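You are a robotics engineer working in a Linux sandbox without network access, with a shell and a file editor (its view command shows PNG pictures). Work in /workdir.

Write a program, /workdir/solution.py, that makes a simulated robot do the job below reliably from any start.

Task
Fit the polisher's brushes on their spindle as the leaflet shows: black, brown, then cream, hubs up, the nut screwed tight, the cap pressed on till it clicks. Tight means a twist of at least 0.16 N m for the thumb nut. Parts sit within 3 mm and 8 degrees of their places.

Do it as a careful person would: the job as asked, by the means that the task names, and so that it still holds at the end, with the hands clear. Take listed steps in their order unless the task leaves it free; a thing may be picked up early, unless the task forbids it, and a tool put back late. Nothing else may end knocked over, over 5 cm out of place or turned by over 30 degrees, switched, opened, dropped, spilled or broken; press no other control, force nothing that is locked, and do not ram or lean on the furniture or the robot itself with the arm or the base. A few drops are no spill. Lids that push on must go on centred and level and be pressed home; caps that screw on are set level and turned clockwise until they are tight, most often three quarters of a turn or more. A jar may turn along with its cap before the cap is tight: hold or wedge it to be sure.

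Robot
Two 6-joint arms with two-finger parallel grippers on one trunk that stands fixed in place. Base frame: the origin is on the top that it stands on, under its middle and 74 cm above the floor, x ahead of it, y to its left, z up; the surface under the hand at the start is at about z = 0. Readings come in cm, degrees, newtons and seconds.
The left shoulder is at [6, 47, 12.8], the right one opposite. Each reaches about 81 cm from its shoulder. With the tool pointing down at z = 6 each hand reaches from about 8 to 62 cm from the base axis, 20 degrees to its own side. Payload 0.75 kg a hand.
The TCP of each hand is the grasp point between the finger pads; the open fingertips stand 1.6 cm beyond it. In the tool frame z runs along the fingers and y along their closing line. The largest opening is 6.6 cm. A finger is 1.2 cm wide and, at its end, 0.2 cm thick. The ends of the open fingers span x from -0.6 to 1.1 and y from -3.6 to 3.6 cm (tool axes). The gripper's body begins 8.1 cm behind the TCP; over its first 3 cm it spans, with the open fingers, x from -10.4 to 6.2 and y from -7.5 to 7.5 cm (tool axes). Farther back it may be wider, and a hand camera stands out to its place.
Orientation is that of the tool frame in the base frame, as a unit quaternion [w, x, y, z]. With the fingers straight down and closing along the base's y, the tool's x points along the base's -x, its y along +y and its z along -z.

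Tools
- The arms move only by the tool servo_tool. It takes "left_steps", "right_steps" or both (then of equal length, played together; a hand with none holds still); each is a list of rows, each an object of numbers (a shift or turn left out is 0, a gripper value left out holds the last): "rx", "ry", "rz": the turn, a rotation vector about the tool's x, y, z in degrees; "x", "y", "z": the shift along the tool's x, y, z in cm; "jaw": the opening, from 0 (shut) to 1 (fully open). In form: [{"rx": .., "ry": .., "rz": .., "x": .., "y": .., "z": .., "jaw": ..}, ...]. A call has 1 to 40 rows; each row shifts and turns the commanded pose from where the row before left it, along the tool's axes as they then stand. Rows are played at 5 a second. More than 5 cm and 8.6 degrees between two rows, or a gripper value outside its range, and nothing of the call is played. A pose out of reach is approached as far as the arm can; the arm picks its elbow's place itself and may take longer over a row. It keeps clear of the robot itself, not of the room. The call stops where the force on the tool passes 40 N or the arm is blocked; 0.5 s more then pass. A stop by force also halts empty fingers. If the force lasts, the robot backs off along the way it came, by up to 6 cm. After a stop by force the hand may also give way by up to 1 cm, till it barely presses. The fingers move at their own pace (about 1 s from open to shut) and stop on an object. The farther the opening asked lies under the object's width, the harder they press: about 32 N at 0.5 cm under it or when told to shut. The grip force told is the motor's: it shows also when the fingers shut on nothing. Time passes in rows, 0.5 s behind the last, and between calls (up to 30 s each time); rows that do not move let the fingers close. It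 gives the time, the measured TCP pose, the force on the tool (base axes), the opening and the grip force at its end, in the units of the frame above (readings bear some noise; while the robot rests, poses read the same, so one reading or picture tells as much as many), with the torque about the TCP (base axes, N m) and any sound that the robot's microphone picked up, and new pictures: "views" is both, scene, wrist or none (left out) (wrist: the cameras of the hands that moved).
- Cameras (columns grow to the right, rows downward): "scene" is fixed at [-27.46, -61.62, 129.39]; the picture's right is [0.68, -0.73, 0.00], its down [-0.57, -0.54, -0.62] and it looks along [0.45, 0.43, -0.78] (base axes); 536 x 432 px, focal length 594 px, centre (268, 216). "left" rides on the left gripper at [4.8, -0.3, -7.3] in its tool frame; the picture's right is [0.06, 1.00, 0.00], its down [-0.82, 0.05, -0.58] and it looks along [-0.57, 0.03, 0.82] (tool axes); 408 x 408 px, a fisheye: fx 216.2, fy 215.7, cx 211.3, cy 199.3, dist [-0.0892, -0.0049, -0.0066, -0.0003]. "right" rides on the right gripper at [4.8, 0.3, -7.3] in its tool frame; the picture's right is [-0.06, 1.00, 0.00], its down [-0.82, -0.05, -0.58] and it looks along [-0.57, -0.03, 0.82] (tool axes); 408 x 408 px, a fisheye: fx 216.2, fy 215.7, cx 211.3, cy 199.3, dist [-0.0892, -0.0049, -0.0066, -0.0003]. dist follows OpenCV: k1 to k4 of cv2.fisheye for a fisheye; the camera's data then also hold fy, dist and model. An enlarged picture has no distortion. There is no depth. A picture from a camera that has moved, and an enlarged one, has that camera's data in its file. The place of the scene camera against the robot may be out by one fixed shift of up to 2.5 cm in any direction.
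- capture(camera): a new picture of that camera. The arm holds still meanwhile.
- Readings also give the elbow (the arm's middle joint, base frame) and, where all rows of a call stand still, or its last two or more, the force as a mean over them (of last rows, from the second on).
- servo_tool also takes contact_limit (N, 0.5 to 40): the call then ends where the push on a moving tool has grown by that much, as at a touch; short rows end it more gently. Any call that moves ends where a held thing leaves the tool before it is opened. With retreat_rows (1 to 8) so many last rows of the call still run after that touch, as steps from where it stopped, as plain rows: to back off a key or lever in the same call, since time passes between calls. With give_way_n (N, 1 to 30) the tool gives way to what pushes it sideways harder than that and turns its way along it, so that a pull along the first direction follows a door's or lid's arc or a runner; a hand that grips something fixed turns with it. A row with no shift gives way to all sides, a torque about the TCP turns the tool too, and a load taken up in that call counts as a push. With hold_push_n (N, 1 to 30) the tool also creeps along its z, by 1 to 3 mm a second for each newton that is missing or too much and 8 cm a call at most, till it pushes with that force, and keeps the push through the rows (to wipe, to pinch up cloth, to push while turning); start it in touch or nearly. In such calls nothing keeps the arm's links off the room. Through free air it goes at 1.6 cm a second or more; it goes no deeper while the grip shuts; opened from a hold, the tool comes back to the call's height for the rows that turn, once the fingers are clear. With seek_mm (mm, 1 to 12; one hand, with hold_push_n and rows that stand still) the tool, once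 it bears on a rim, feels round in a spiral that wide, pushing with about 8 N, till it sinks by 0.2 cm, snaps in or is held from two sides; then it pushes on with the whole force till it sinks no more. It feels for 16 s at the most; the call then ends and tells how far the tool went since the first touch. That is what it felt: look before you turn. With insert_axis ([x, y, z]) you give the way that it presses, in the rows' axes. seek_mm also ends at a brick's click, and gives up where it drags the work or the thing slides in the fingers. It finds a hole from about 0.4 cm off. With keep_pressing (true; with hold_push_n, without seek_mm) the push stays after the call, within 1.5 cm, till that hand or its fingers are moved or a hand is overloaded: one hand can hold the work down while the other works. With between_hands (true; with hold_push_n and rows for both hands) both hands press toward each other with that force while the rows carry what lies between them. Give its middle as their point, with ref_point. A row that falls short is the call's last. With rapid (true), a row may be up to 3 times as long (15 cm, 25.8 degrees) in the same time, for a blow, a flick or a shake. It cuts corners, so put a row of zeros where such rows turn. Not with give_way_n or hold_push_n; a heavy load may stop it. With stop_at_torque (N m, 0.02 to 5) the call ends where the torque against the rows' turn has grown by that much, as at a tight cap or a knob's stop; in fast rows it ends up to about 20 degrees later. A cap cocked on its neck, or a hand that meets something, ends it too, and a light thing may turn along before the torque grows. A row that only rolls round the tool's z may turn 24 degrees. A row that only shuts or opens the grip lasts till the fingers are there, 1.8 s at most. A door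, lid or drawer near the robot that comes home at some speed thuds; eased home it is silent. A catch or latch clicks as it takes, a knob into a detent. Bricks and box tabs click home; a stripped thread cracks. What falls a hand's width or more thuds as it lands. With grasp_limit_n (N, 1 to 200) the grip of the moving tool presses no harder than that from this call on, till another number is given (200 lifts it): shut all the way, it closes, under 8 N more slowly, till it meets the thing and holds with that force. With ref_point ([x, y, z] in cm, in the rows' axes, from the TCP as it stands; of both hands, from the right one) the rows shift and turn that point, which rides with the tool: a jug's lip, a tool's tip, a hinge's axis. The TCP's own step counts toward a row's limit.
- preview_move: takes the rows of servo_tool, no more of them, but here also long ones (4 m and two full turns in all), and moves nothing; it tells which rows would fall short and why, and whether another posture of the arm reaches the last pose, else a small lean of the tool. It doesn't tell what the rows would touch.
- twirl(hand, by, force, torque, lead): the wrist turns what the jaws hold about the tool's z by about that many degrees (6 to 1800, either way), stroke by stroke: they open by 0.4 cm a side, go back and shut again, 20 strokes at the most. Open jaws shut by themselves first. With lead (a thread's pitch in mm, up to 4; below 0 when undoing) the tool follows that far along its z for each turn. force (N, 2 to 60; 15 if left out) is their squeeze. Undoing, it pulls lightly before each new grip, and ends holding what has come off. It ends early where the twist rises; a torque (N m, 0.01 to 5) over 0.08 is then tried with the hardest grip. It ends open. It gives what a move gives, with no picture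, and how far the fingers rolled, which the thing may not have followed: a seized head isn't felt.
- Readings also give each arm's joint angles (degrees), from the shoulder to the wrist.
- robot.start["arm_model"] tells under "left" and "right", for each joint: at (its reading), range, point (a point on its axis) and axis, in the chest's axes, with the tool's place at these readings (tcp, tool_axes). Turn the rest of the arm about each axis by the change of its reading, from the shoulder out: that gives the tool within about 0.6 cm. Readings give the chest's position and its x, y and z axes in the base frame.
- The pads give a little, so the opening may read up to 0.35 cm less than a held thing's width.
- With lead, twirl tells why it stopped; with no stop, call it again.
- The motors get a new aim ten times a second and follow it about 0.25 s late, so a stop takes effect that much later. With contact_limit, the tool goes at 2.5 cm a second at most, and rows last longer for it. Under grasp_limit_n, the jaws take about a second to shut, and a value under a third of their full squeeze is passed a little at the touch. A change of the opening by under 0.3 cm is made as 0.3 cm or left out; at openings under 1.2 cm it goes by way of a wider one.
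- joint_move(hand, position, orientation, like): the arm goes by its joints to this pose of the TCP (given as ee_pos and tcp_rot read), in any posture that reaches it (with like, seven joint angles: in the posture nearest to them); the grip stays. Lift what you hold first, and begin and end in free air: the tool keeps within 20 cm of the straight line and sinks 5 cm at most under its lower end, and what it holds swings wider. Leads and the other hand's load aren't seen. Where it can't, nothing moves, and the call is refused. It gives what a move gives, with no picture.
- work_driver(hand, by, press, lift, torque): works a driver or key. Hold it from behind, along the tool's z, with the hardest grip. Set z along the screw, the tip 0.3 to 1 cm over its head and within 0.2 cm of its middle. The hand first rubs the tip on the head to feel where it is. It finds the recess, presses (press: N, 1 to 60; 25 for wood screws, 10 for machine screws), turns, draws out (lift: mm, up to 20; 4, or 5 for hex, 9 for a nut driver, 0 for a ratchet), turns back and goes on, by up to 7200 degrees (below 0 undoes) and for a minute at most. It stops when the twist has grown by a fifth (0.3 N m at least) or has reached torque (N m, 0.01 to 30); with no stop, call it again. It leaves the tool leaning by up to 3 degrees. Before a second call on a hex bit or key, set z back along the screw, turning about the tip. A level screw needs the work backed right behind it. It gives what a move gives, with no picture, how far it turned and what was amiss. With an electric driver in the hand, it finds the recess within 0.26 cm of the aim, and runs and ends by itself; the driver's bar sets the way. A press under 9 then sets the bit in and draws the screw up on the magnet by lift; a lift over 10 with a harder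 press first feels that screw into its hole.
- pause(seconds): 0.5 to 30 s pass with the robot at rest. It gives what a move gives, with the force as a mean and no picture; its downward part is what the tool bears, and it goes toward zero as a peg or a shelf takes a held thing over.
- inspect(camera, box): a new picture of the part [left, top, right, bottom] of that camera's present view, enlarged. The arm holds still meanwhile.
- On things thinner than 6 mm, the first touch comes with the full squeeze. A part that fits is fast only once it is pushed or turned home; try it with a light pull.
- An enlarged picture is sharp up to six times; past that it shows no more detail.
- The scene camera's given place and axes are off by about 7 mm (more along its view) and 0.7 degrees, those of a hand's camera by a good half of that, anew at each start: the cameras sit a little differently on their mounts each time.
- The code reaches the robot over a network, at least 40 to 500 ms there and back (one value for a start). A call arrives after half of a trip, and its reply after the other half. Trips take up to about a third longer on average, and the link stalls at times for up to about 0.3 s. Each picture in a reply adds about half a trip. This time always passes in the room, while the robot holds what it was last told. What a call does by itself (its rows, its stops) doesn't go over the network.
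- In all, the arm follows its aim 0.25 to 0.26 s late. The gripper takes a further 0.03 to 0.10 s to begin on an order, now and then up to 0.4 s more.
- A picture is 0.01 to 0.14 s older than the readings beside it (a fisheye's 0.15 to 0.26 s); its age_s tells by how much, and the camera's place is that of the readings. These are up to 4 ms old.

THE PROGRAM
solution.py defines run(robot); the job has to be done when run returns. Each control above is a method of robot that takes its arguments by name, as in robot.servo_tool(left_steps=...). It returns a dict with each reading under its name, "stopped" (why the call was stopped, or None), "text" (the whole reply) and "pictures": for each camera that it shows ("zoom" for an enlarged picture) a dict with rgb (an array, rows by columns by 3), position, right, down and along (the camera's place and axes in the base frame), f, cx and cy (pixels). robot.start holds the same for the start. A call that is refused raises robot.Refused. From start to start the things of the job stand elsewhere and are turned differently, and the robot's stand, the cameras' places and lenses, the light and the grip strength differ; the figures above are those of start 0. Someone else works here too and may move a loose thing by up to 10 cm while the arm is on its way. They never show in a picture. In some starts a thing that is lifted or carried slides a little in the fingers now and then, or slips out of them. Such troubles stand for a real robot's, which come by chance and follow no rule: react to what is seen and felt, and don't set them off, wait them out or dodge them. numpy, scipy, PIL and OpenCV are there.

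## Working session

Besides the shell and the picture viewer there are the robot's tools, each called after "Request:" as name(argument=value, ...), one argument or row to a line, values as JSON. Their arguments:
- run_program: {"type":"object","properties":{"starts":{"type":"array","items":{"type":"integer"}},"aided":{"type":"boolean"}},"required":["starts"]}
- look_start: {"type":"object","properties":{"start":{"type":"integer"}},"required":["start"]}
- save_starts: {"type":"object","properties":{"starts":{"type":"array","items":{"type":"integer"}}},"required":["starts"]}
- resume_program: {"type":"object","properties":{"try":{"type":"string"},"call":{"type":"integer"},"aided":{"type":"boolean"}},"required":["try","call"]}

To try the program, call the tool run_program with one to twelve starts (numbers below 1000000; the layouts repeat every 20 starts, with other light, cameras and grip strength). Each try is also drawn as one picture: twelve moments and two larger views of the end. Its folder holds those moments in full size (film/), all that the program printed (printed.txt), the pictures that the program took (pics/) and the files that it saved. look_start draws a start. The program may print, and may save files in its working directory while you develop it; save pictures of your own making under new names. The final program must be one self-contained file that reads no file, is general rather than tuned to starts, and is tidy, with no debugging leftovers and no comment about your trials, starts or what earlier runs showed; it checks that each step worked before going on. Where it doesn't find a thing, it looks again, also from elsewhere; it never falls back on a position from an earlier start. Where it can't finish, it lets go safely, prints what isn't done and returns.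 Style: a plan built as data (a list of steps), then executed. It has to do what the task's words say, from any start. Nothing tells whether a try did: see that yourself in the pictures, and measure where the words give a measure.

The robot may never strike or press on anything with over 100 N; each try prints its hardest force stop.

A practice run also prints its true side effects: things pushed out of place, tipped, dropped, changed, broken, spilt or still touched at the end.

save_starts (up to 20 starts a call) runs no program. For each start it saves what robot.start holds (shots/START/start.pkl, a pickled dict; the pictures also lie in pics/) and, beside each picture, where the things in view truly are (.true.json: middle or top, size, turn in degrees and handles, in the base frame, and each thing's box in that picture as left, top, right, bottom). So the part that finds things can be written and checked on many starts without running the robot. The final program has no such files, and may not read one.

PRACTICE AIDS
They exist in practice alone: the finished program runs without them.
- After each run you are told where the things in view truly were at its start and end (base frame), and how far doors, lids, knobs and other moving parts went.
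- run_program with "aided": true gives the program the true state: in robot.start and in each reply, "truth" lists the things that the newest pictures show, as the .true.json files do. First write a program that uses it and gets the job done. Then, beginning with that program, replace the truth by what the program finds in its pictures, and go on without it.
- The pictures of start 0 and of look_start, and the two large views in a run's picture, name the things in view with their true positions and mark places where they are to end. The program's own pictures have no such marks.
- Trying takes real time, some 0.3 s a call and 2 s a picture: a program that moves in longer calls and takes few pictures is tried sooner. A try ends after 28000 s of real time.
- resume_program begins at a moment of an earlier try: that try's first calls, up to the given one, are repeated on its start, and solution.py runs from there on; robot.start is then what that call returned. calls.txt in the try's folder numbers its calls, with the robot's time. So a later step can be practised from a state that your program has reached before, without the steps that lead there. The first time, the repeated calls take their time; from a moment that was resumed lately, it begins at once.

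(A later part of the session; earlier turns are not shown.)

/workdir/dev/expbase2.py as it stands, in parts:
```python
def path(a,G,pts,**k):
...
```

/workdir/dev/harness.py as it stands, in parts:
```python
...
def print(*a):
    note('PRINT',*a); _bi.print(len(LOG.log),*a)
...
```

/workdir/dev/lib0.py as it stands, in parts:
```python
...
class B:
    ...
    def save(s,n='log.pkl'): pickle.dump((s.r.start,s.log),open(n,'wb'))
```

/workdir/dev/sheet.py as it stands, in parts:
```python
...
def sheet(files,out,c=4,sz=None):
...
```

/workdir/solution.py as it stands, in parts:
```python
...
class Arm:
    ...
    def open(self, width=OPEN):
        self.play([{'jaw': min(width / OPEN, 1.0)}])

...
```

Request:
run_program(
  starts=[320,321,322,323,324,325,326,327,328,329],
  aided=false,
)

```text
start 320: the program ran to its end; ended at 1261 s after 811 calls; force stops 2, the hardest at 44 N; side effects: none; picture: runs/050_start320/film.png
truly, at the start (base frame, cm): brush flange middle [15.5, 7.2, 0.5], turned 165.0 degrees; wheel brush middle [54.2, 12.6, 1.8], turned -71.0 degrees; spacer ring middle [43.5, 22.8, 0.6], turned 107.0 degrees; wheel brush middle [41.7, -16.9, 1.8], turned -144.0 degrees; spacer ring middle [54.2, -2.3, 0.6], turned 39.0 degrees; wheel brush middle [39.8, 37.0, 1.8], turned -168.0 degrees; brush flange middle [44.8, -29.4, 0.5], turned 19.0 degrees; ball bearing middle [16.0, -2.0, 0.5], turned 19.0 degrees; thumb nut middle [25.8, 21.1, 0.7], turned -137.0 degrees; end cap middle [29.6, 1.4, 0.8], turned 84.0 degrees
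truly, at the end (base frame, cm): wheel brush middle [35.8, 1.0, 5.7], turned -91.0 degrees; spacer ring middle [35.8, 1.0, 12.9], turned 89.0 degrees; wheel brush middle [35.8, 1.0, 10.5], turned -151.0 degrees; wheel brush middle [35.8, 1.0, 15.3], turned 148.0 degrees; brush flange middle [35.8, 1.0, 17.5], turned 89.0 degrees; ball bearing middle [35.8, 1.0, 18.4], turned 46.0 degrees; thumb nut middle [35.8, 1.0, 19.7], turned -127.0 degrees; end cap middle [35.8, 1.0, 21.6], turned 46.0 degrees
All steps are done.

start 321: the program ran to its end; ended at 1632 s after 917 calls; force stops 2, the hardest at 48 N; side effects: none; picture: runs/050_start321/film.png
truly, at the start (base frame, cm): brush flange middle [35.0, 24.8, 0.5], turned -35.0 degrees; wheel brush middle [20.7, 1.1, 1.8], turned -9.0 degrees; spacer ring middle [46.5, 4.0, 0.6], turned 164.0 degrees; wheel brush middle [26.1, -20.8, 1.8], turned 38.0 degrees; spacer ring middle [13.3, -14.2, 0.6], turned -119.0 degrees; wheel brush middle [15.2, 24.1, 1.8], turned 117.0 degrees; brush flange middle [38.4, -1.8, 0.5], turned -52.0 degrees; ball bearing middle [48.9, -1.7, 0.5], turned -22.0 degrees; thumb nut middle [43.3, -13.6, 0.7], turned -146.0 degrees; end cap middle [36.7, 5.7, 0.8], turned -14.0 degrees
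truly, at the end (base frame, cm): brush flange middle [30.8, 1.0, 17.5], turned -32.0 degrees; wheel brush middle [30.8, 1.0, 5.7], turned 25.0 degrees; wheel brush middle [30.8, 1.0, 10.5], turned 29.0 degrees; spacer ring middle [30.8, 1.0, 12.9], turned -91.0 degrees; wheel brush middle [30.8, 1.0, 15.3], turned 150.0 degrees; ball bearing middle [30.8, 1.0, 18.4], turned -13.0 degrees; thumb nut middle [30.8, 1.0, 19.7], turned -143.0 degrees; end cap middle [30.8, 1.0, 21.6], turned 119.0 degrees
Mishap: the brown brush lies askew in the fingers.
Mishap: stopped in row 22 (left hand): the held thing left the tool; the commanded pose is now the measured one.
Mishap: the nut's thread does not take this way up.
All steps are done.

start 322: the program ran to its end; ended at 1381 s after 737 calls; force stops 0; side effects: none; picture: runs/050_start322/film.png
truly, at the start (base frame, cm): brush flange middle [26.3, 30.9, 0.5], turned -127.0 degrees; wheel brush middle [44.8, 30.7, 1.8], turned -104.0 degrees; spacer ring middle [23.8, 6.4, 0.6], turned 144.0 degrees; wheel brush middle [28.9, -18.0, 1.8], turned 11.0 degrees; spacer ring middle [47.1, 8.4, 0.6], turned -34.0 degrees; wheel brush middle [14.2, 20.8, 1.8], turned 88.0 degrees; brush flange middle [46.9, -35.7, 0.5], turned -14.0 degrees; ball bearing middle [25.9, -8.1, 0.5], turned 90.0 degrees; thumb nut middle [39.8, -9.0, 0.7], turned 102.0 degrees; end cap middle [46.2, -2.4, 0.8], turned 42.0 degrees
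truly, at the end (base frame, cm): wheel brush middle [35.8, 1.0, 5.7], turned -151.0 degrees; spacer ring middle [35.8, 1.0, 8.1], turned 149.0 degrees; wheel brush middle [35.8, 1.0, 10.5], turned 33.0 degrees; spacer ring middle [35.8, 1.0, 12.9], turned -29.0 degrees; wheel brush middle [35.8, 1.0, 15.3], turned 91.0 degrees; brush flange middle [35.8, 1.0, 17.5], turned 89.0 degrees; ball bearing middle [35.8, 1.0, 18.4], turned 81.0 degrees; thumb nut middle [35.8, 1.0, 19.7], turned 29.0 degrees; end cap middle [35.8, 1.0, 21.6], turned 69.0 degrees
All steps are done.

start 323: the program ran to its end; ended at 1198 s after 688 calls; force stops 0; side effects: none; picture: runs/050_start323/film.png
truly, at the start (base frame, cm): brush flange middle [14.9, 29.2, 0.5], turned -46.0 degrees; wheel brush middle [43.6, 30.5, 1.8], turned 117.0 degrees; spacer ring middle [31.0, 33.2, 0.6], turned -11.0 degrees; wheel brush middle [50.3, 3.3, 1.8], turned -52.0 degrees; spacer ring middle [30.6, -30.9, 0.6], turned -26.0 degrees; wheel brush middle [10.2, 14.8, 1.8], turned -65.0 degrees; brush flange middle [32.9, -2.1, 0.5], turned 15.0 degrees; ball bearing middle [28.3, 8.9, 0.5], turned 3.0 degrees; thumb nut middle [18.6, -6.0, 0.7], turned -41.0 degrees; end cap middle [23.6, 2.3, 0.8], turned 179.0 degrees
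truly, at the end (base frame, cm): brush flange middle [35.8, 11.0, 17.5], turned -89.0 degrees; wheel brush middle [35.8, 11.0, 5.7], turned 90.0 degrees; spacer ring middle [35.8, 11.0, 8.1], turned -31.0 degrees; wheel brush middle [35.8, 11.0, 10.5], turned -27.0 degrees; spacer ring middle [35.8, 11.0, 12.9], turned 30.0 degrees; wheel brush middle [35.8, 11.0, 15.3], turned -30.0 degrees; ball bearing middle [35.8, 11.0, 18.4], turned 1.0 degrees; thumb nut middle [35.8, 11.0, 19.7], turned -13.0 degrees; end cap middle [35.8, 11.0, 21.6], turned -156.0 degrees
All steps are done.

start 324: the program ran to its end; ended at 1328 s after 699 calls; force stops 0; side effects: none; picture: runs/050_start324/film.png
truly, at the start (base frame, cm): brush flange middle [20.3, 7.3, 0.5], turned -36.0 degrees; wheel brush middle [50.8, 25.4, 1.8], turned 107.0 degrees; spacer ring middle [39.0, 28.6, 0.6], turned 103.0 degrees; wheel brush middle [41.4, -7.3, 1.8], turned 119.0 degrees; spacer ring middle [29.7, 3.0, 0.6], turned 134.0 degrees; wheel brush middle [49.2, 47.5, 1.8], turned 73.0 degrees; brush flange middle [38.8, -20.5, 0.5], turned 117.0 degrees; ball bearing middle [12.6, 24.4, 0.5], turned -163.0 degrees; thumb nut middle [47.7, 9.2, 0.7], turned 49.0 degrees; end cap middle [33.8, 26.2, 0.8], turned 35.0 degrees
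truly, at the end (base frame, cm): wheel brush middle [30.8, 16.0, 5.7], turned 91.0 degrees; spacer ring middle [30.8, 16.0, 12.9], turned 88.0 degrees; wheel brush middle [30.8, 16.0, 10.5], turned 90.0 degrees; spacer ring middle [30.8, 16.0, 8.1], turned 92.0 degrees; wheel brush middle [30.8, 16.0, 15.3], turned 30.0 degrees; brush flange middle [30.8, 16.0, 17.5], turned -150.0 degrees; ball bearing middle [30.8, 16.0, 18.4], turned -138.0 degrees; thumb nut middle [30.8, 16.0, 19.7], turned 58.0 degrees; end cap middle [30.8, 16.0, 21.6], turned 56.0 degrees
All steps are done.

start 325: the program ran to its end; ended at 1342 s after 678 calls; force stops 0; side effects: none; picture: runs/050_start325/film.png
truly, at the start (base frame, cm): brush flange middle [31.8, -3.7, 0.5], turned -5.0 degrees; wheel brush middle [42.0, 3.5, 1.8], turned -173.0 degrees; spacer ring middle [12.8, 20.5, 0.6], turned 143.0 degrees; wheel brush middle [48.8, -10.3, 1.8], turned -92.0 degrees; spacer ring middle [37.1, -15.3, 0.6], turned 66.0 degrees; wheel brush middle [25.1, 46.8, 1.8], turned -169.0 degrees; brush flange middle [23.2, -21.9, 0.5], turned 7.0 degrees; ball bearing middle [16.4, -6.7, 0.5], turned -156.0 degrees; thumb nut middle [26.1, 19.7, 0.7], turned 82.0 degrees; end cap middle [18.5, -12.0, 0.8], turned 91.0 degrees
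truly, at the end (base frame, cm): wheel brush middle [30.8, 6.0, 5.7], turned -150.0 degrees; wheel brush middle [30.8, 6.0, 10.5], turned -90.0 degrees; wheel brush middle [30.8, 6.0, 15.3], turned -152.0 degrees; brush flange middle [30.8, 6.0, 17.5], turned 32.0 degrees; ball bearing middle [30.8, 6.0, 18.4], turned -138.0 degrees; thumb nut middle [30.8, 6.0, 19.7], turned 78.0 degrees; end cap middle [30.8, 6.0, 21.6], turned 108.0 degrees
All steps are done.

start 326: the program ran to its end; ended at 1250 s after 845 calls; force stops 1, the hardest at 41 N; side effects: none; picture: runs/050_start326/film.png
truly, at the start (base frame, cm): brush flange middle [17.5, 20.5, 0.5], turned 147.0 degrees; wheel brush middle [41.7, 25.0, 1.8], turned -22.0 degrees; spacer ring middle [3.5, 19.4, 0.6], turned -124.0 degrees; wheel brush middle [50.5, 9.4, 1.8], turned -70.0 degrees; spacer ring middle [32.7, -1.5, 0.6], turned 53.0 degrees; wheel brush middle [27.4, 45.7, 1.8], turned -163.0 degrees; brush flange middle [29.6, 21.3, 0.5], turned 62.0 degrees; ball bearing middle [22.1, -23.4, 0.5], turned 57.0 degrees; thumb nut middle [20.2, -8.9, 0.7], turned -129.0 degrees; end cap middle [14.2, 32.8, 0.8], turned -112.0 degrees
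truly, at the end (base frame, cm): brush flange middle [30.8, 11.0, 17.5], turned 149.0 degrees; wheel brush middle [30.8, 11.0, 5.7], turned -29.0 degrees; wheel brush middle [30.8, 11.0, 10.5], turned -90.0 degrees; spacer ring middle [30.8, 11.0, 8.1], turned 29.0 degrees; wheel brush middle [30.8, 11.0, 15.3], turned 151.0 degrees; ball bearing middle [30.8, 11.0, 18.4], turned 84.0 degrees; thumb nut middle [30.8, 11.0, 19.7], turned -107.0 degrees; end cap middle [30.8, 11.0, 21.6], turned -91.0 degrees
Mishap: the spacer is not in the fingers.
Mishap: a pose is out of reach.
All steps are done.

start 327: the program ran to its end; ended at 1142 s after 698 calls; force stops 0; side effects: none; picture: runs/050_start327/film.png
truly, at the start (base frame, cm): brush flange middle [23.7, 9.6, 0.5], turned -81.0 degrees; wheel brush middle [42.0, 29.0, 1.8], turned -38.0 degrees; spacer ring middle [17.4, 27.3, 0.6], turned -111.0 degrees; wheel brush middle [50.5, 0.5, 1.8], turned 17.0 degrees; spacer ring middle [30.3, -21.4, 0.6], turned -38.0 degrees; wheel brush middle [37.4, 49.6, 1.8], turned -58.0 degrees; brush flange middle [11.1, 1.1, 0.5], turned -78.0 degrees; ball bearing middle [36.2, -16.5, 0.5], turned -47.0 degrees; thumb nut middle [16.5, 18.1, 0.7], turned 41.0 degrees; end cap middle [47.1, 9.8, 0.8], turned 52.0 degrees
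truly, at the end (base frame, cm): wheel brush middle [35.8, 11.0, 5.7], turned -90.0 degrees; wheel brush middle [35.8, 11.0, 10.5], turned 31.0 degrees; wheel brush middle [35.8, 11.0, 15.3], turned -90.0 degrees; brush flange middle [35.8, 11.0, 17.5], turned -31.0 degrees; ball bearing middle [35.8, 11.0, 18.4], turned -31.0 degrees; thumb nut middle [35.8, 11.0, 19.7], turned 84.0 degrees; end cap middle [35.8, 11.0, 21.6], turned 123.0 degrees
Mishap: stopped in row 5 (left hand): the held thing left the tool; the commanded pose is now the measured one.
All steps are done.

start 328: the program ran to its end; ended at 1225 s after 752 calls; force stops 0; side effects: none; picture: runs/050_start328/film.png
truly, at the start (base frame, cm): brush flange middle [48.2, 5.4, 0.5], turned 94.0 degrees; wheel brush middle [52.9, 23.6, 1.8], turned -14.0 degrees; spacer ring middle [23.5, 9.5, 0.6], turned 70.0 degrees; wheel brush middle [26.1, -28.0, 1.8], turned -33.0 degrees; spacer ring middle [45.0, -1.5, 0.6], turned 171.0 degrees; wheel brush middle [32.8, 20.1, 1.8], turned 111.0 degrees; brush flange middle [22.9, 2.8, 0.5], turned 173.0 degrees; ball bearing middle [34.0, -8.9, 0.5], turned 15.0 degrees; thumb nut middle [20.7, -6.6, 0.7], turned -101.0 degrees; end cap middle [28.1, -10.6, 0.8], turned -41.0 degrees; leaflet middle [62.3, -34.4, 13.3], turned -102.0 degrees
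truly, at the end (base frame, cm): brush flange middle [30.8, 1.0, 17.5], turned 90.0 degrees; wheel brush middle [30.8, 1.0, 5.7], turned -30.0 degrees; wheel brush middle [30.8, 1.0, 10.5], turned 28.0 degrees; wheel brush middle [30.8, 1.0, 15.3], turned 92.0 degrees; ball bearing middle [30.8, 1.0, 18.4], turned -47.0 degrees; thumb nut middle [30.8, 1.0, 19.7], turned -73.0 degrees; end cap middle [30.8, 1.0, 21.6], turned -97.0 degrees; leaflet middle [62.3, -34.4, 13.3], turned -102.0 degrees
Mishap: stopped in row 28 (left hand): the held thing left the tool; the commanded pose is now the measured one.
All steps are done.

start 329: the program ran to its end; ended at 1194 s after 829 calls; force stops 0; side effects: none; picture: runs/050_start329/film.png
truly, at the start (base frame, cm): brush flange middle [23.0, -2.1, 0.5], turned 37.0 degrees; wheel brush middle [40.9, 15.7, 1.8], turned -155.0 degrees; spacer ring middle [28.5, 21.8, 0.6], turned 32.0 degrees; wheel brush middle [46.8, -28.0, 1.8], turned -63.0 degrees; spacer ring middle [14.5, 0.0, 0.6], turned 58.0 degrees; wheel brush middle [22.9, 38.4, 1.8], turned 39.0 degrees; brush flange middle [25.3, -28.6, 0.5], turned -89.0 degrees; ball bearing middle [25.5, 12.3, 0.5], turned -23.0 degrees; thumb nut middle [44.1, -12.3, 0.7], turned 8.0 degrees; end cap middle [57.0, 21.3, 0.8], turned 149.0 degrees
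truly, at the end (base frame, cm): wheel brush middle [35.8, 1.0, 5.7], turned -146.0 degrees; wheel brush middle [35.8, 1.0, 10.5], turned 30.0 degrees; wheel brush middle [35.8, 1.0, 15.3], turned 32.0 degrees; brush flange middle [35.8, 1.0, 17.5], turned 30.0 degrees; ball bearing middle [35.8, 1.0, 18.4], turned -13.0 degrees; thumb nut middle [35.8, 1.0, 19.7], turned 34.0 degrees; end cap middle [35.8, 1.0, 21.6], turned 116.0 degrees
Mishap: the spacer is not in the fingers.
Mishap: a pose is out of reach.
All steps are done.
```

```bash
cd /workdir && md5sum solution.py && cat > dev/ends2.py <<'E'
import sys,glob,numpy as np,cv2
from PIL import Image
sys.path.insert(0,'dev'); from sheet import sheet
items=[]
for d in sorted(glob.glob(f'runs/{int(sys.argv[1]):03d}_start*')):
    film=np.array(Image.open(d+'/film.png').convert('RGB')).astype(int)[600:,72:568]
    r,g,b=np.moveaxis(film,-1,0); m=((r>200)&(b>200)&(g<90)).astype(np.float32)
    y,x=np.unravel_index(cv2.GaussianBlur(m,(0,0),14).argmax(),m.shape)
    im=np.array(Image.open(sorted(glob.glob(d+'/film/*.png'))[-1]).convert('RGB')); k=im.shape[1]/496
    x,y=int(x*k),int(y*k)+15
    items.append((d[-3:],cv2.resize(im[max(y-65,0):y+65,x-65:x+65],(300,300),interpolation=cv2.INTER_CUBIC)))
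sheet(items,sys.argv[2],5)
E
python3 dev/ends2.py 50 dev/s1.png
```

```text
2f34a79699b0101a6f122e0b11aa062b  solution.py
```

View /workdir/dev/s1.png

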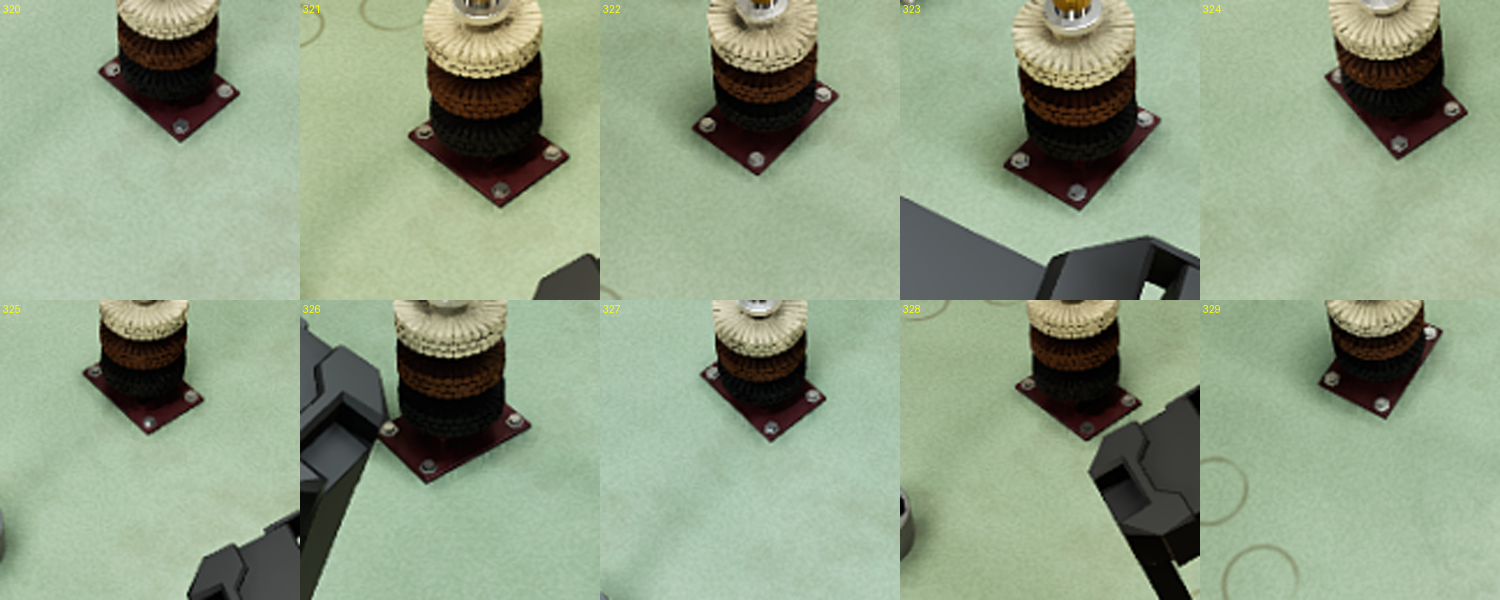

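Request:
run_program(
  starts=[330,331,332,333,334,335,336,337,338,339],
  aided=false,
)

```text
start 330: the program ran to its end; ended at 1326 s after 746 calls; force stops 0; side effects: none; picture: runs/051_start330/film.png
truly, at the start (base frame, cm): brush flange middle [28.0, 6.4, 0.5], turned -177.0 degrees; wheel brush middle [49.3, -1.8, 1.8], turned 114.0 degrees; spacer ring middle [45.3, 10.8, 0.6], turned -92.0 degrees; wheel brush middle [42.4, -25.3, 1.8], turned 163.0 degrees; spacer ring middle [8.1, -25.6, 0.6], turned 7.0 degrees; wheel brush middle [38.6, 31.5, 1.8], turned -71.0 degrees; brush flange middle [47.4, -37.5, 0.5], turned 144.0 degrees; ball bearing middle [22.5, -20.6, 0.5], turned 125.0 degrees; thumb nut middle [15.0, 10.7, 0.7], turned -113.0 degrees; end cap middle [13.6, -23.5, 0.8], turned 110.0 degrees
truly, at the end (base frame, cm): wheel brush middle [30.8, -9.0, 5.7], turned 150.0 degrees; spacer ring middle [30.8, -9.0, 8.1], turned -150.0 degrees; wheel brush middle [30.8, -9.0, 10.5], turned -146.0 degrees; wheel brush middle [30.8, -9.0, 15.3], turned -149.0 degrees; brush flange middle [30.8, -9.0, 17.5], turned -149.0 degrees; ball bearing middle [30.8, -9.0, 18.4], turned 130.0 degrees; thumb nut middle [30.8, -9.0, 19.7], turned -160.0 degrees; end cap middle [30.8, -9.0, 21.6], turned 93.0 degrees
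Mishap: the spacer is not in the fingers.
All steps are done.

start 331: the program ran to its end; ended at 1136 s after 701 calls; force stops 0; side effects: none; picture: runs/051_start331/film.png
truly, at the start (base frame, cm): brush flange middle [48.9, 12.7, 0.5], turned 73.0 degrees; wheel brush middle [43.0, 25.4, 1.8], turned 2.0 degrees; spacer ring middle [26.7, 8.0, 0.6], turned -82.0 degrees; wheel brush middle [42.5, -4.4, 1.8], turned -61.0 degrees; spacer ring middle [15.2, 17.3, 0.6], turned 76.0 degrees; wheel brush middle [36.0, 46.7, 1.8], turned -154.0 degrees; brush flange middle [49.8, -18.7, 0.5], turned -112.0 degrees; ball bearing middle [16.3, -0.4, 0.5], turned -120.0 degrees; thumb nut middle [33.6, 22.8, 0.7], turned -168.0 degrees; end cap middle [42.2, 7.6, 0.8], turned 149.0 degrees
truly, at the end (base frame, cm): wheel brush middle [35.8, 11.0, 5.7], turned -29.0 degrees; spacer ring middle [35.8, 11.0, 8.1], turned -88.0 degrees; wheel brush middle [35.8, 11.0, 10.5], turned -91.0 degrees; spacer ring middle [35.8, 11.0, 12.9], turned 91.0 degrees; wheel brush middle [35.8, 11.0, 15.3], turned 150.0 degrees; brush flange middle [35.8, 11.0, 17.5], turned -92.0 degrees; ball bearing middle [35.8, 11.0, 18.4], turned -97.0 degrees; thumb nut middle [35.8, 11.0, 19.7], turned -159.0 degrees; end cap middle [35.8, 11.0, 21.6], turned -94.0 degrees
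All steps are done.

start 332: the program ran to its end; ended at 1317 s after 811 calls; force stops 0; side effects: none; picture: runs/051_start332/film.png
truly, at the start (base frame, cm): brush flange middle [48.9, 1.3, 0.5], turned 157.0 degrees; wheel brush middle [58.2, 22.8, 1.8], turned -103.0 degrees; spacer ring middle [28.8, 6.3, 0.6], turned -178.0 degrees; wheel brush middle [50.0, -11.8, 1.8], turned 119.0 degrees; spacer ring middle [9.2, -10.6, 0.6], turned 81.0 degrees; wheel brush middle [54.4, 41.0, 1.8], turned 38.0 degrees; brush flange middle [27.9, -18.5, 0.5], turned -31.0 degrees; ball bearing middle [38.0, 16.0, 0.5], turned -100.0 degrees; thumb nut middle [21.1, 9.6, 0.7], turned -168.0 degrees; end cap middle [30.4, 21.5, 0.8], turned -114.0 degrees
truly, at the end (base frame, cm): wheel brush middle [35.8, 6.0, 5.7], turned 29.0 degrees; spacer ring middle [35.8, 6.0, 8.1], turned 148.0 degrees; wheel brush middle [35.8, 6.0, 10.5], turned 90.0 degrees; spacer ring middle [35.8, 6.0, 12.9], turned 149.0 degrees; wheel brush middle [35.8, 6.0, 15.3], turned -29.0 degrees; brush flange middle [35.8, 6.0, 17.5], turned -30.0 degrees; ball bearing middle [35.8, 6.0, 18.4], turned -63.0 degrees; thumb nut middle [35.8, 6.0, 19.7], turned -159.0 degrees; end cap middle [35.8, 6.0, 21.6], turned -108.0 degrees
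Mishap: stopped in row 12 (left hand): the held thing left the tool; the commanded pose is now the measured one.
Mishap: stopped in row 4 (right hand): the held thing left the tool; the commanded pose is now the measured one.
All steps are done.

start 333: the program ran to its end; ended at 1409 s after 737 calls; force stops 0; side effects: none; picture: runs/051_start333/film.png
truly, at the start (base frame, cm): brush flange middle [42.6, -0.2, 0.5], turned -53.0 degrees; wheel brush middle [43.2, 16.4, 1.8], turned -74.0 degrees; spacer ring middle [30.3, 37.1, 0.6], turned -7.0 degrees; wheel brush middle [36.0, -27.8, 1.8], turned -83.0 degrees; spacer ring middle [22.2, -5.1, 0.6], turned 3.0 degrees; wheel brush middle [47.9, 36.6, 1.8], turned -21.0 degrees; brush flange middle [29.6, -9.8, 0.5], turned -53.0 degrees; ball bearing middle [14.9, -12.1, 0.5], turned -126.0 degrees; thumb nut middle [7.7, -5.1, 0.7], turned -103.0 degrees; end cap middle [28.3, -2.2, 0.8], turned 177.0 degrees; leaflet middle [63.8, -29.9, 13.3], turned -83.0 degrees
truly, at the end (base frame, cm): wheel brush middle [30.8, 6.0, 5.7], turned -86.0 degrees; spacer ring middle [30.8, 6.0, 12.9], turned -30.0 degrees; wheel brush middle [30.8, 6.0, 10.5], turned 30.0 degrees; spacer ring middle [30.8, 6.0, 8.1], turned 30.0 degrees; wheel brush middle [30.8, 6.0, 15.3], turned -89.0 degrees; brush flange middle [30.8, 6.0, 17.5], turned -84.0 degrees; ball bearing middle [30.8, 6.0, 18.4], turned -73.0 degrees; thumb nut middle [30.8, 6.0, 19.7], turned 9.0 degrees; end cap middle [30.8, 6.0, 21.6], turned -162.0 degrees
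Mishap: stopped in row 9 (left hand): the held thing left the tool; the commanded pose is now the measured one.
All steps are done.

start 334: the program ran to its end; ended at 1176 s after 801 calls; force stops 0; side effects: none; picture: runs/051_start334/film.png
truly, at the start (base frame, cm): brush flange middle [35.9, 33.7, 0.5], turned 86.0 degrees; wheel brush middle [45.7, 14.4, 1.8], turned 126.0 degrees; spacer ring middle [45.3, 1.8, 0.6], turned 171.0 degrees; wheel brush middle [46.7, -7.5, 1.8], turned 81.0 degrees; spacer ring middle [32.2, -22.4, 0.6], turned 153.0 degrees; wheel brush middle [36.8, 48.1, 1.8], turned -100.0 degrees; brush flange middle [34.9, -7.4, 0.5], turned -107.0 degrees; ball bearing middle [18.5, -5.4, 0.5], turned 78.0 degrees; thumb nut middle [29.4, 9.1, 0.7], turned -8.0 degrees; end cap middle [19.7, 34.3, 0.8], turned 99.0 degrees
truly, at the end (base frame, cm): brush flange middle [35.8, 6.0, 17.5], turned 90.0 degrees; wheel brush middle [35.8, 6.0, 5.7], turned 90.0 degrees; wheel brush middle [35.8, 6.0, 10.5], turned 91.0 degrees; wheel brush middle [35.8, 6.0, 15.3], turned -153.0 degrees; ball bearing middle [35.8, 6.0, 18.4], turned 105.0 degrees; thumb nut middle [35.8, 6.0, 19.7], turned -124.0 degrees; end cap middle [35.8, 6.0, 21.6], turned 7.0 degrees
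Mishap: stopped in row 5 (left hand): the held thing left the tool; the commanded pose is now the measured one.
Mishap: a pose is out of reach.
All steps are done.

start 335: the program ran to its end; ended at 1074 s after 731 calls; force stops 1, the hardest at 42 N; side effects: none; picture: runs/051_start335/film.png
truly, at the start (base frame, cm): brush flange middle [17.2, 19.4, 0.5], turned -100.0 degrees; wheel brush middle [33.3, 36.4, 1.8], turned -117.0 degrees; spacer ring middle [20.3, 46.7, 0.6], turned -7.0 degrees; wheel brush middle [0.8, 13.9, 1.8], turned 71.0 degrees; spacer ring middle [30.0, -21.2, 0.6], turned 85.0 degrees; wheel brush middle [30.8, 63.2, 1.8], turned -57.0 degrees; brush flange middle [31.7, -1.4, 0.5], turned 92.0 degrees; ball bearing middle [35.8, 12.3, 0.5], turned -125.0 degrees; thumb nut middle [5.3, -9.1, 0.7], turned 95.0 degrees; end cap middle [37.6, 25.3, 0.8], turned 42.0 degrees
truly, at the end (base frame, cm): wheel brush middle [25.8, 21.0, 5.7], turned -150.0 degrees; wheel brush middle [25.8, 21.0, 10.5], turned 147.0 degrees; wheel brush middle [25.8, 21.0, 15.3], turned -150.0 degrees; brush flange middle [25.8, 21.0, 17.5], turned 85.0 degrees; ball bearing middle [25.8, 21.0, 18.4], turned -41.0 degrees; thumb nut middle [25.8, 21.0, 19.7], turned -131.0 degrees; end cap middle [25.8, 21.0, 21.6], turned 75.0 degrees
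Mishap: stopped in row 4 (left hand): the force on the tool passed its limit at 42 N (the readings are from after the stop); the commanded pose is now the measured one.
All steps are done.

start 336: the program ran to its end; ended at 1466 s after 785 calls; force stops 2, the hardest at 44 N; side effects: none; picture: runs/051_start336/film.png
truly, at the start (base frame, cm): brush flange middle [15.5, -2.3, 0.5], turned -147.0 degrees; wheel brush middle [40.5, 9.8, 1.8], turned 52.0 degrees; spacer ring middle [32.9, 31.1, 0.6], turned -67.0 degrees; wheel brush middle [44.8, -32.4, 1.8], turned 131.0 degrees; spacer ring middle [39.5, -18.4, 0.6], turned -159.0 degrees; wheel brush middle [45.3, 26.4, 1.8], turned 125.0 degrees; brush flange middle [43.8, -49.5, 0.5], turned 36.0 degrees; ball bearing middle [28.1, -14.5, 0.5], turned 164.0 degrees; thumb nut middle [43.4, -8.5, 0.7], turned -74.0 degrees; end cap middle [34.3, -19.4, 0.8], turned 30.0 degrees
truly, at the end (base frame, cm): wheel brush middle [35.8, -9.0, 5.7], turned 31.0 degrees; spacer ring middle [35.8, -9.0, 12.9], turned -89.0 degrees; wheel brush middle [35.8, -9.0, 10.5], turned 148.0 degrees; spacer ring middle [35.8, -9.0, 8.1], turned 150.0 degrees; wheel brush middle [35.8, -9.0, 15.3], turned 87.0 degrees; brush flange middle [35.8, -9.0, 17.5], turned 149.0 degrees; ball bearing middle [35.8, -9.0, 18.4], turned -168.0 degrees; thumb nut middle [35.8, -9.0, 19.7], turned 151.0 degrees; end cap middle [35.8, -9.0, 21.6], turned 13.0 degrees
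Mishap: the flange is not in the fingers.
All steps are done.

start 337: the program ran to its end; ended at 1309 s after 813 calls; force stops 0; side effects: none; picture: runs/051_start337/film.png
truly, at the start (base frame, cm): brush flange middle [18.4, -0.5, 0.5], turned -21.0 degrees; wheel brush middle [47.7, 21.5, 1.8], turned -140.0 degrees; spacer ring middle [31.2, 14.6, 0.6], turned 11.0 degrees; wheel brush middle [20.9, -26.8, 1.8], turned -170.0 degrees; spacer ring middle [27.0, -8.7, 0.6], turned 123.0 degrees; wheel brush middle [35.6, 38.0, 1.8], turned 148.0 degrees; brush flange middle [43.3, 3.5, 0.5], turned 171.0 degrees; ball bearing middle [29.1, -39.5, 0.5], turned -50.0 degrees; thumb nut middle [25.5, -16.5, 0.7], turned -38.0 degrees; end cap middle [11.5, 12.5, 0.8], turned -77.0 degrees; leaflet middle [55.0, -25.7, 13.3], turned -80.0 degrees
truly, at the end (base frame, cm): wheel brush middle [30.8, 1.0, 5.7], turned -150.0 degrees; wheel brush middle [30.8, 1.0, 10.5], turned -151.0 degrees; wheel brush middle [30.8, 1.0, 15.3], turned 89.0 degrees; brush flange middle [30.8, 1.0, 17.5], turned -150.0 degrees; ball bearing middle [30.8, 1.0, 18.4], turned 96.0 degrees; thumb nut middle [30.8, 1.0, 19.7], turned -78.0 degrees; end cap middle [30.8, 1.0, 21.6], turned -42.0 degrees
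Mishap: the black brush is not in the fingers.
Mishap: the fingers did not get round the nut.
All steps are done.

start 338: the program ran to its end; ended at 1206 s after 793 calls; force stops 0; side effects: none; picture: runs/051_start338/film.png
truly, at the start (base frame, cm): brush flange middle [13.4, 4.9, 0.5], turned -68.0 degrees; wheel brush middle [45.9, 7.4, 1.8], turned 24.0 degrees; spacer ring middle [17.3, 12.8, 0.6], turned 73.0 degrees; wheel brush middle [58.4, -6.5, 1.8], turned 4.0 degrees; spacer ring middle [37.8, -11.5, 0.6], turned 164.0 degrees; wheel brush middle [61.8, 13.7, 1.8], turned 30.0 degrees; brush flange middle [29.8, -19.8, 0.5], turned 92.0 degrees; ball bearing middle [34.2, 9.3, 0.5], turned 7.0 degrees; thumb nut middle [26.0, 23.6, 0.7], turned 66.0 degrees; end cap middle [27.3, 4.1, 0.8], turned 120.0 degrees; leaflet middle [61.6, -36.2, 13.3], turned -100.0 degrees
truly, at the end (base frame, cm): brush flange middle [35.8, 1.0, 17.5], turned -30.0 degrees; wheel brush middle [35.8, 1.0, 5.7], turned 29.0 degrees; spacer ring middle [35.8, 1.0, 12.9], turned 90.0 degrees; wheel brush middle [35.8, 1.0, 10.5], turned -32.0 degrees; wheel brush middle [35.8, 1.0, 15.3], turned 29.0 degrees; ball bearing middle [35.8, 1.0, 18.4], turned 98.0 degrees; thumb nut middle [35.8, 1.0, 19.7], turned 81.0 degrees; end cap middle [35.8, 1.0, 21.6], turned 152.0 degrees; leaflet middle [61.6, -36.2, 13.3], turned -100.0 degrees
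Mishap: stopped in row 15 (left hand): the held thing left the tool; the commanded pose is now the measured one.
Mishap: stopped in row 4 (left hand): the held thing left the tool; the commanded pose is now the measured one.
Mishap: stopped in row 9 (left hand): the held thing left the tool; the commanded pose is now the measured one.
All steps are done.

start 339: the program ran to its end; ended at 1310 s after 828 calls; force stops 3, the hardest at 44 N; side effects: none; picture: runs/051_start339/film.png
truly, at the start (base frame, cm): brush flange middle [17.7, 3.1, 0.5], turned -146.0 degrees; wheel brush middle [55.6, 4.2, 1.8], turned 8.0 degrees; spacer ring middle [28.1, 30.8, 0.6], turned -106.0 degrees; wheel brush middle [39.5, -11.7, 1.8], turned -130.0 degrees; spacer ring middle [14.6, -7.8, 0.6], turned 157.0 degrees; wheel brush middle [46.2, 29.3, 1.8], turned -152.0 degrees; brush flange middle [24.5, -29.3, 0.5], turned -158.0 degrees; ball bearing middle [44.0, -32.2, 0.5], turned 46.0 degrees; thumb nut middle [29.5, 7.4, 0.7], turned 136.0 degrees; end cap middle [29.3, 13.2, 0.8], turned 55.0 degrees; leaflet middle [61.3, -32.8, 13.3], turned -90.0 degrees
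truly, at the end (base frame, cm): wheel brush middle [35.8, 1.0, 5.7], turned -29.0 degrees; spacer ring middle [35.8, 1.0, 12.9], turned -88.0 degrees; wheel brush middle [35.8, 1.0, 10.5], turned -150.0 degrees; spacer ring middle [35.8, 1.0, 8.1], turned -149.0 degrees; wheel brush middle [35.8, 1.0, 15.3], turned 152.0 degrees; brush flange middle [35.8, 1.0, 17.5], turned -149.0 degrees; ball bearing middle [35.8, 1.0, 18.4], turned -167.0 degrees; thumb nut middle [35.8, 1.0, 19.7], turned 92.0 degrees; end cap middle [35.8, 1.0, 21.6], turned 69.0 degrees
All steps are done.
```

```bash
cd /workdir && md5sum solution.py && sed -i 's/int(y\*k)+15/int(y*k)-18/' dev/ends2.py && python3 dev/ends2.py 50 dev/s1.png && python3 dev/ends2.py 51 dev/s2.png && python3 - <<'E'
from PIL import Image
a,b=Image.open('dev/s1.png'),Image.open('dev/s2.png')
s=Image.new('RGB',(a.width,a.height+b.height)); s.paste(a,(0,0)); s.paste(b,(0,a.height)); s.save('dev/s.png')
L=[l.split() for l in open('runs/051_start335/calls.txt')]
prev=0;out=[]
for l in L:
    n=int(l[0]);t=float(l[1]);k=l[3]
    if t>85: out.append(f"{n}{ {'servo_tool':'s','capture':'C','inspect':'I','joint_move':'J','preview_move':'P'}[k]}" if k!='servo_tool' else ('.' if t-prev<2.2 else f'({t-prev:.0f})'))
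    prev=t
print(''.join(x if x[0] in '.(' else ' '+x for x in out))
E
cat runs/05[01]_start*/printed.txt | cut -c1-75 | sed 's/row [0-9]* ([a-z]* hand)/row/' | sort | uniq -c
```

```text
2f34a79699b0101a6f122e0b11aa062b  solution.py
.(4) 41I. 43I. 45I. 47I. 49I 50P(2) 52J.(3) 55C 56I........(2)(4) 67I(2)......... 78I................ 95I 96P(2) 98J.(6) 101C 102I......(2)(5) 111I......... 121I.................. 140I 141P(2) 143J.(6) 146C 147I......(2)(7) 156I...... 163I................. 181I 182P(2) 184J.(5) 187C 188I......(2)..(3) 199I....... 207I...................... 230I 231P 232P 233P(2) 235J.(6) 238C 239I........(2)(5) 250I....... 258P(2)(2)(2) 262J.(3) 265C 266I......(2)(4) 275I.... 280I................ 297I 298P(2) 300J.(8) 303C 304I......(2)(8) 313I....... 321I.............(2) 336J.(4) 339I 340P(2) 342J.(4) 345C 346I......(2)(5) 355I........ 364I........................ 389I 390P(2) 392J.(5) 395C 396I......(3)(5) 405I.......... 416I............... 432I............ 445I(2) 447J.(3) 450I..................(2).. 472I 473P 474P 475P 476P 477P(2) 479J.(7) 482C 483I......(3)(7) 492I....... 500P(2)(3)(3) 504J.(3) 507C 508I......(2)(4) 517I........... 529I......... 539I(2) 541J.(4)....(4)..(4)..(4)..(4)..(4)..(4)..(4)..(4)..(4)..(4)..(4)..(4)..(4)..(4)..(4)..(4)..(4)..(4)..(4)..(4)..(4)..(4)...(4)..(4)..(4)..(4)..(4)..(4)..(4)..(4)..(4)..(4)..(4)..(4)..(4)..(4)..(4)..(4)......... 670I 671P(2) 673J.(6) 676C 677I......(2)(5) 686I............ 699I..... 705I(2) 707J.(3) 710I.(4)................(2)(7).
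     20 All steps are done.
      3 Mishap: a pose is out of reach.
      1 Mishap: stopped in row: the force on the tool passed its limi
      5 Mishap: stopped in row: the held thing left the tool; the co
      5 Mishap: stopped in row: the held thing left the tool; the com
      1 Mishap: the black brush is not in the fingers.
      1 Mishap: the brown brush lies askew in the fingers.
      1 Mishap: the fingers did not get round the nut.
      1 Mishap: the flange is not in the fingers.
      1 Mishap: the nut's thread does not take this way up.
      3 Mishap: the spacer is not in the fingers.
```

View /workdir/dev/s.png

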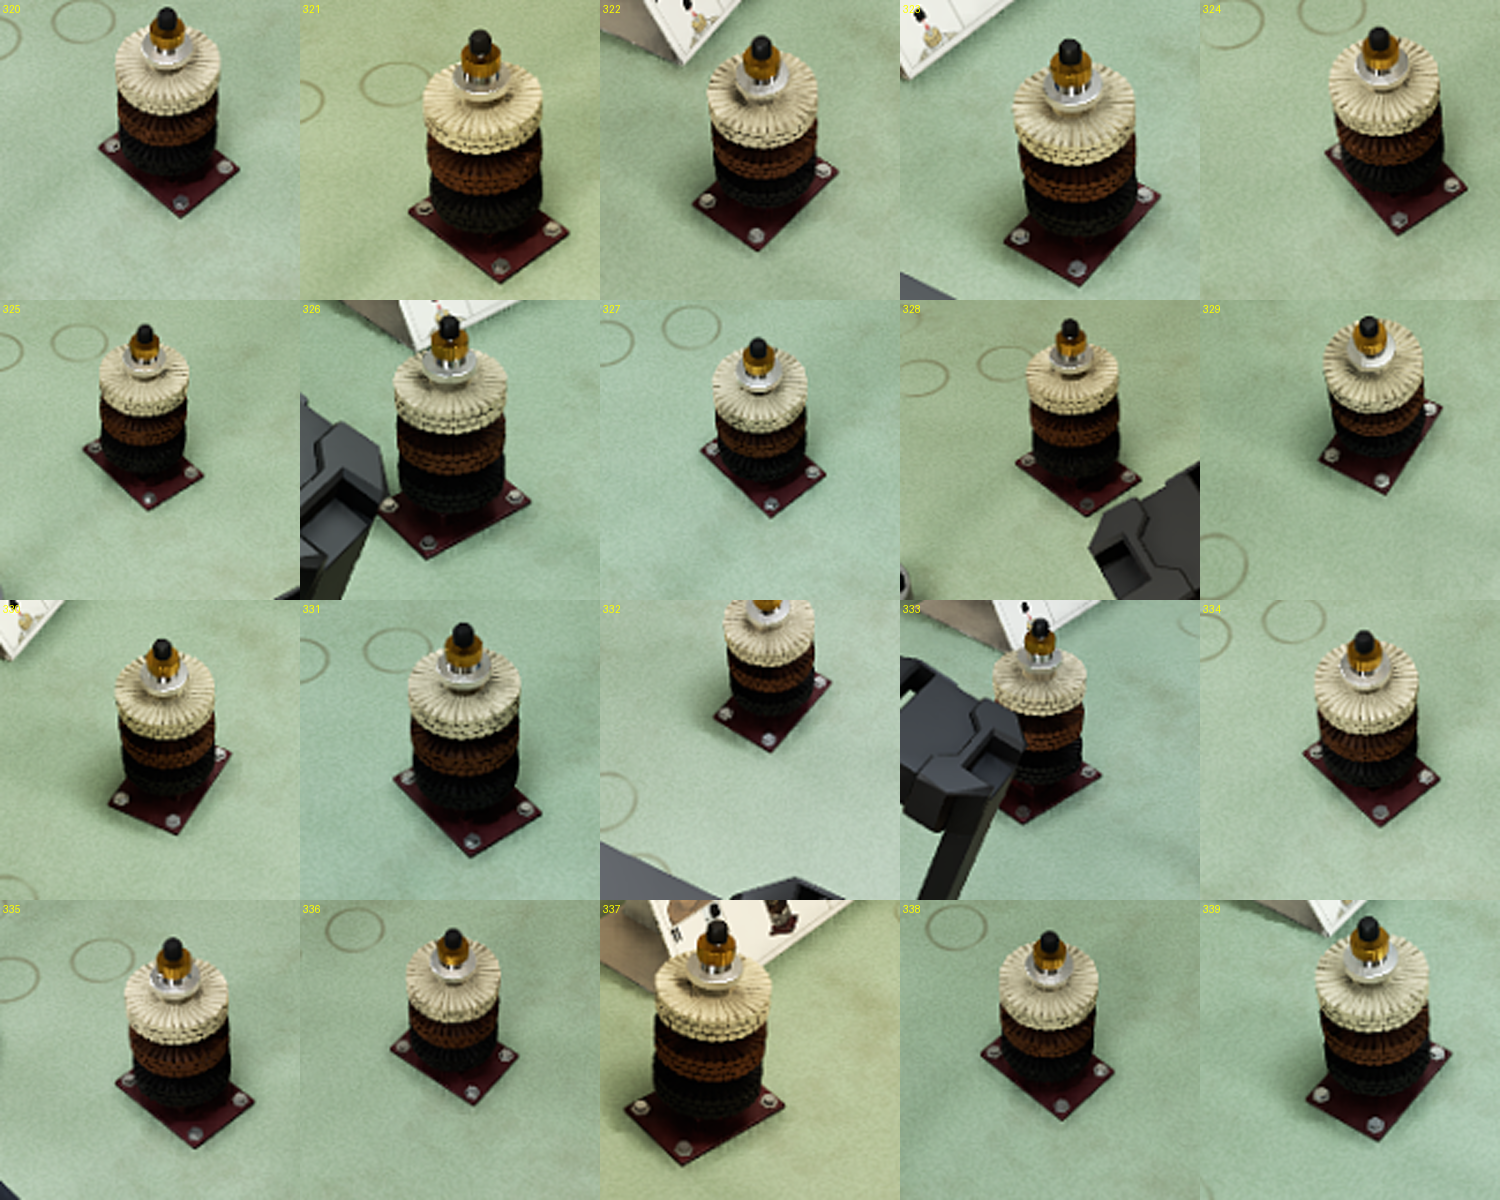

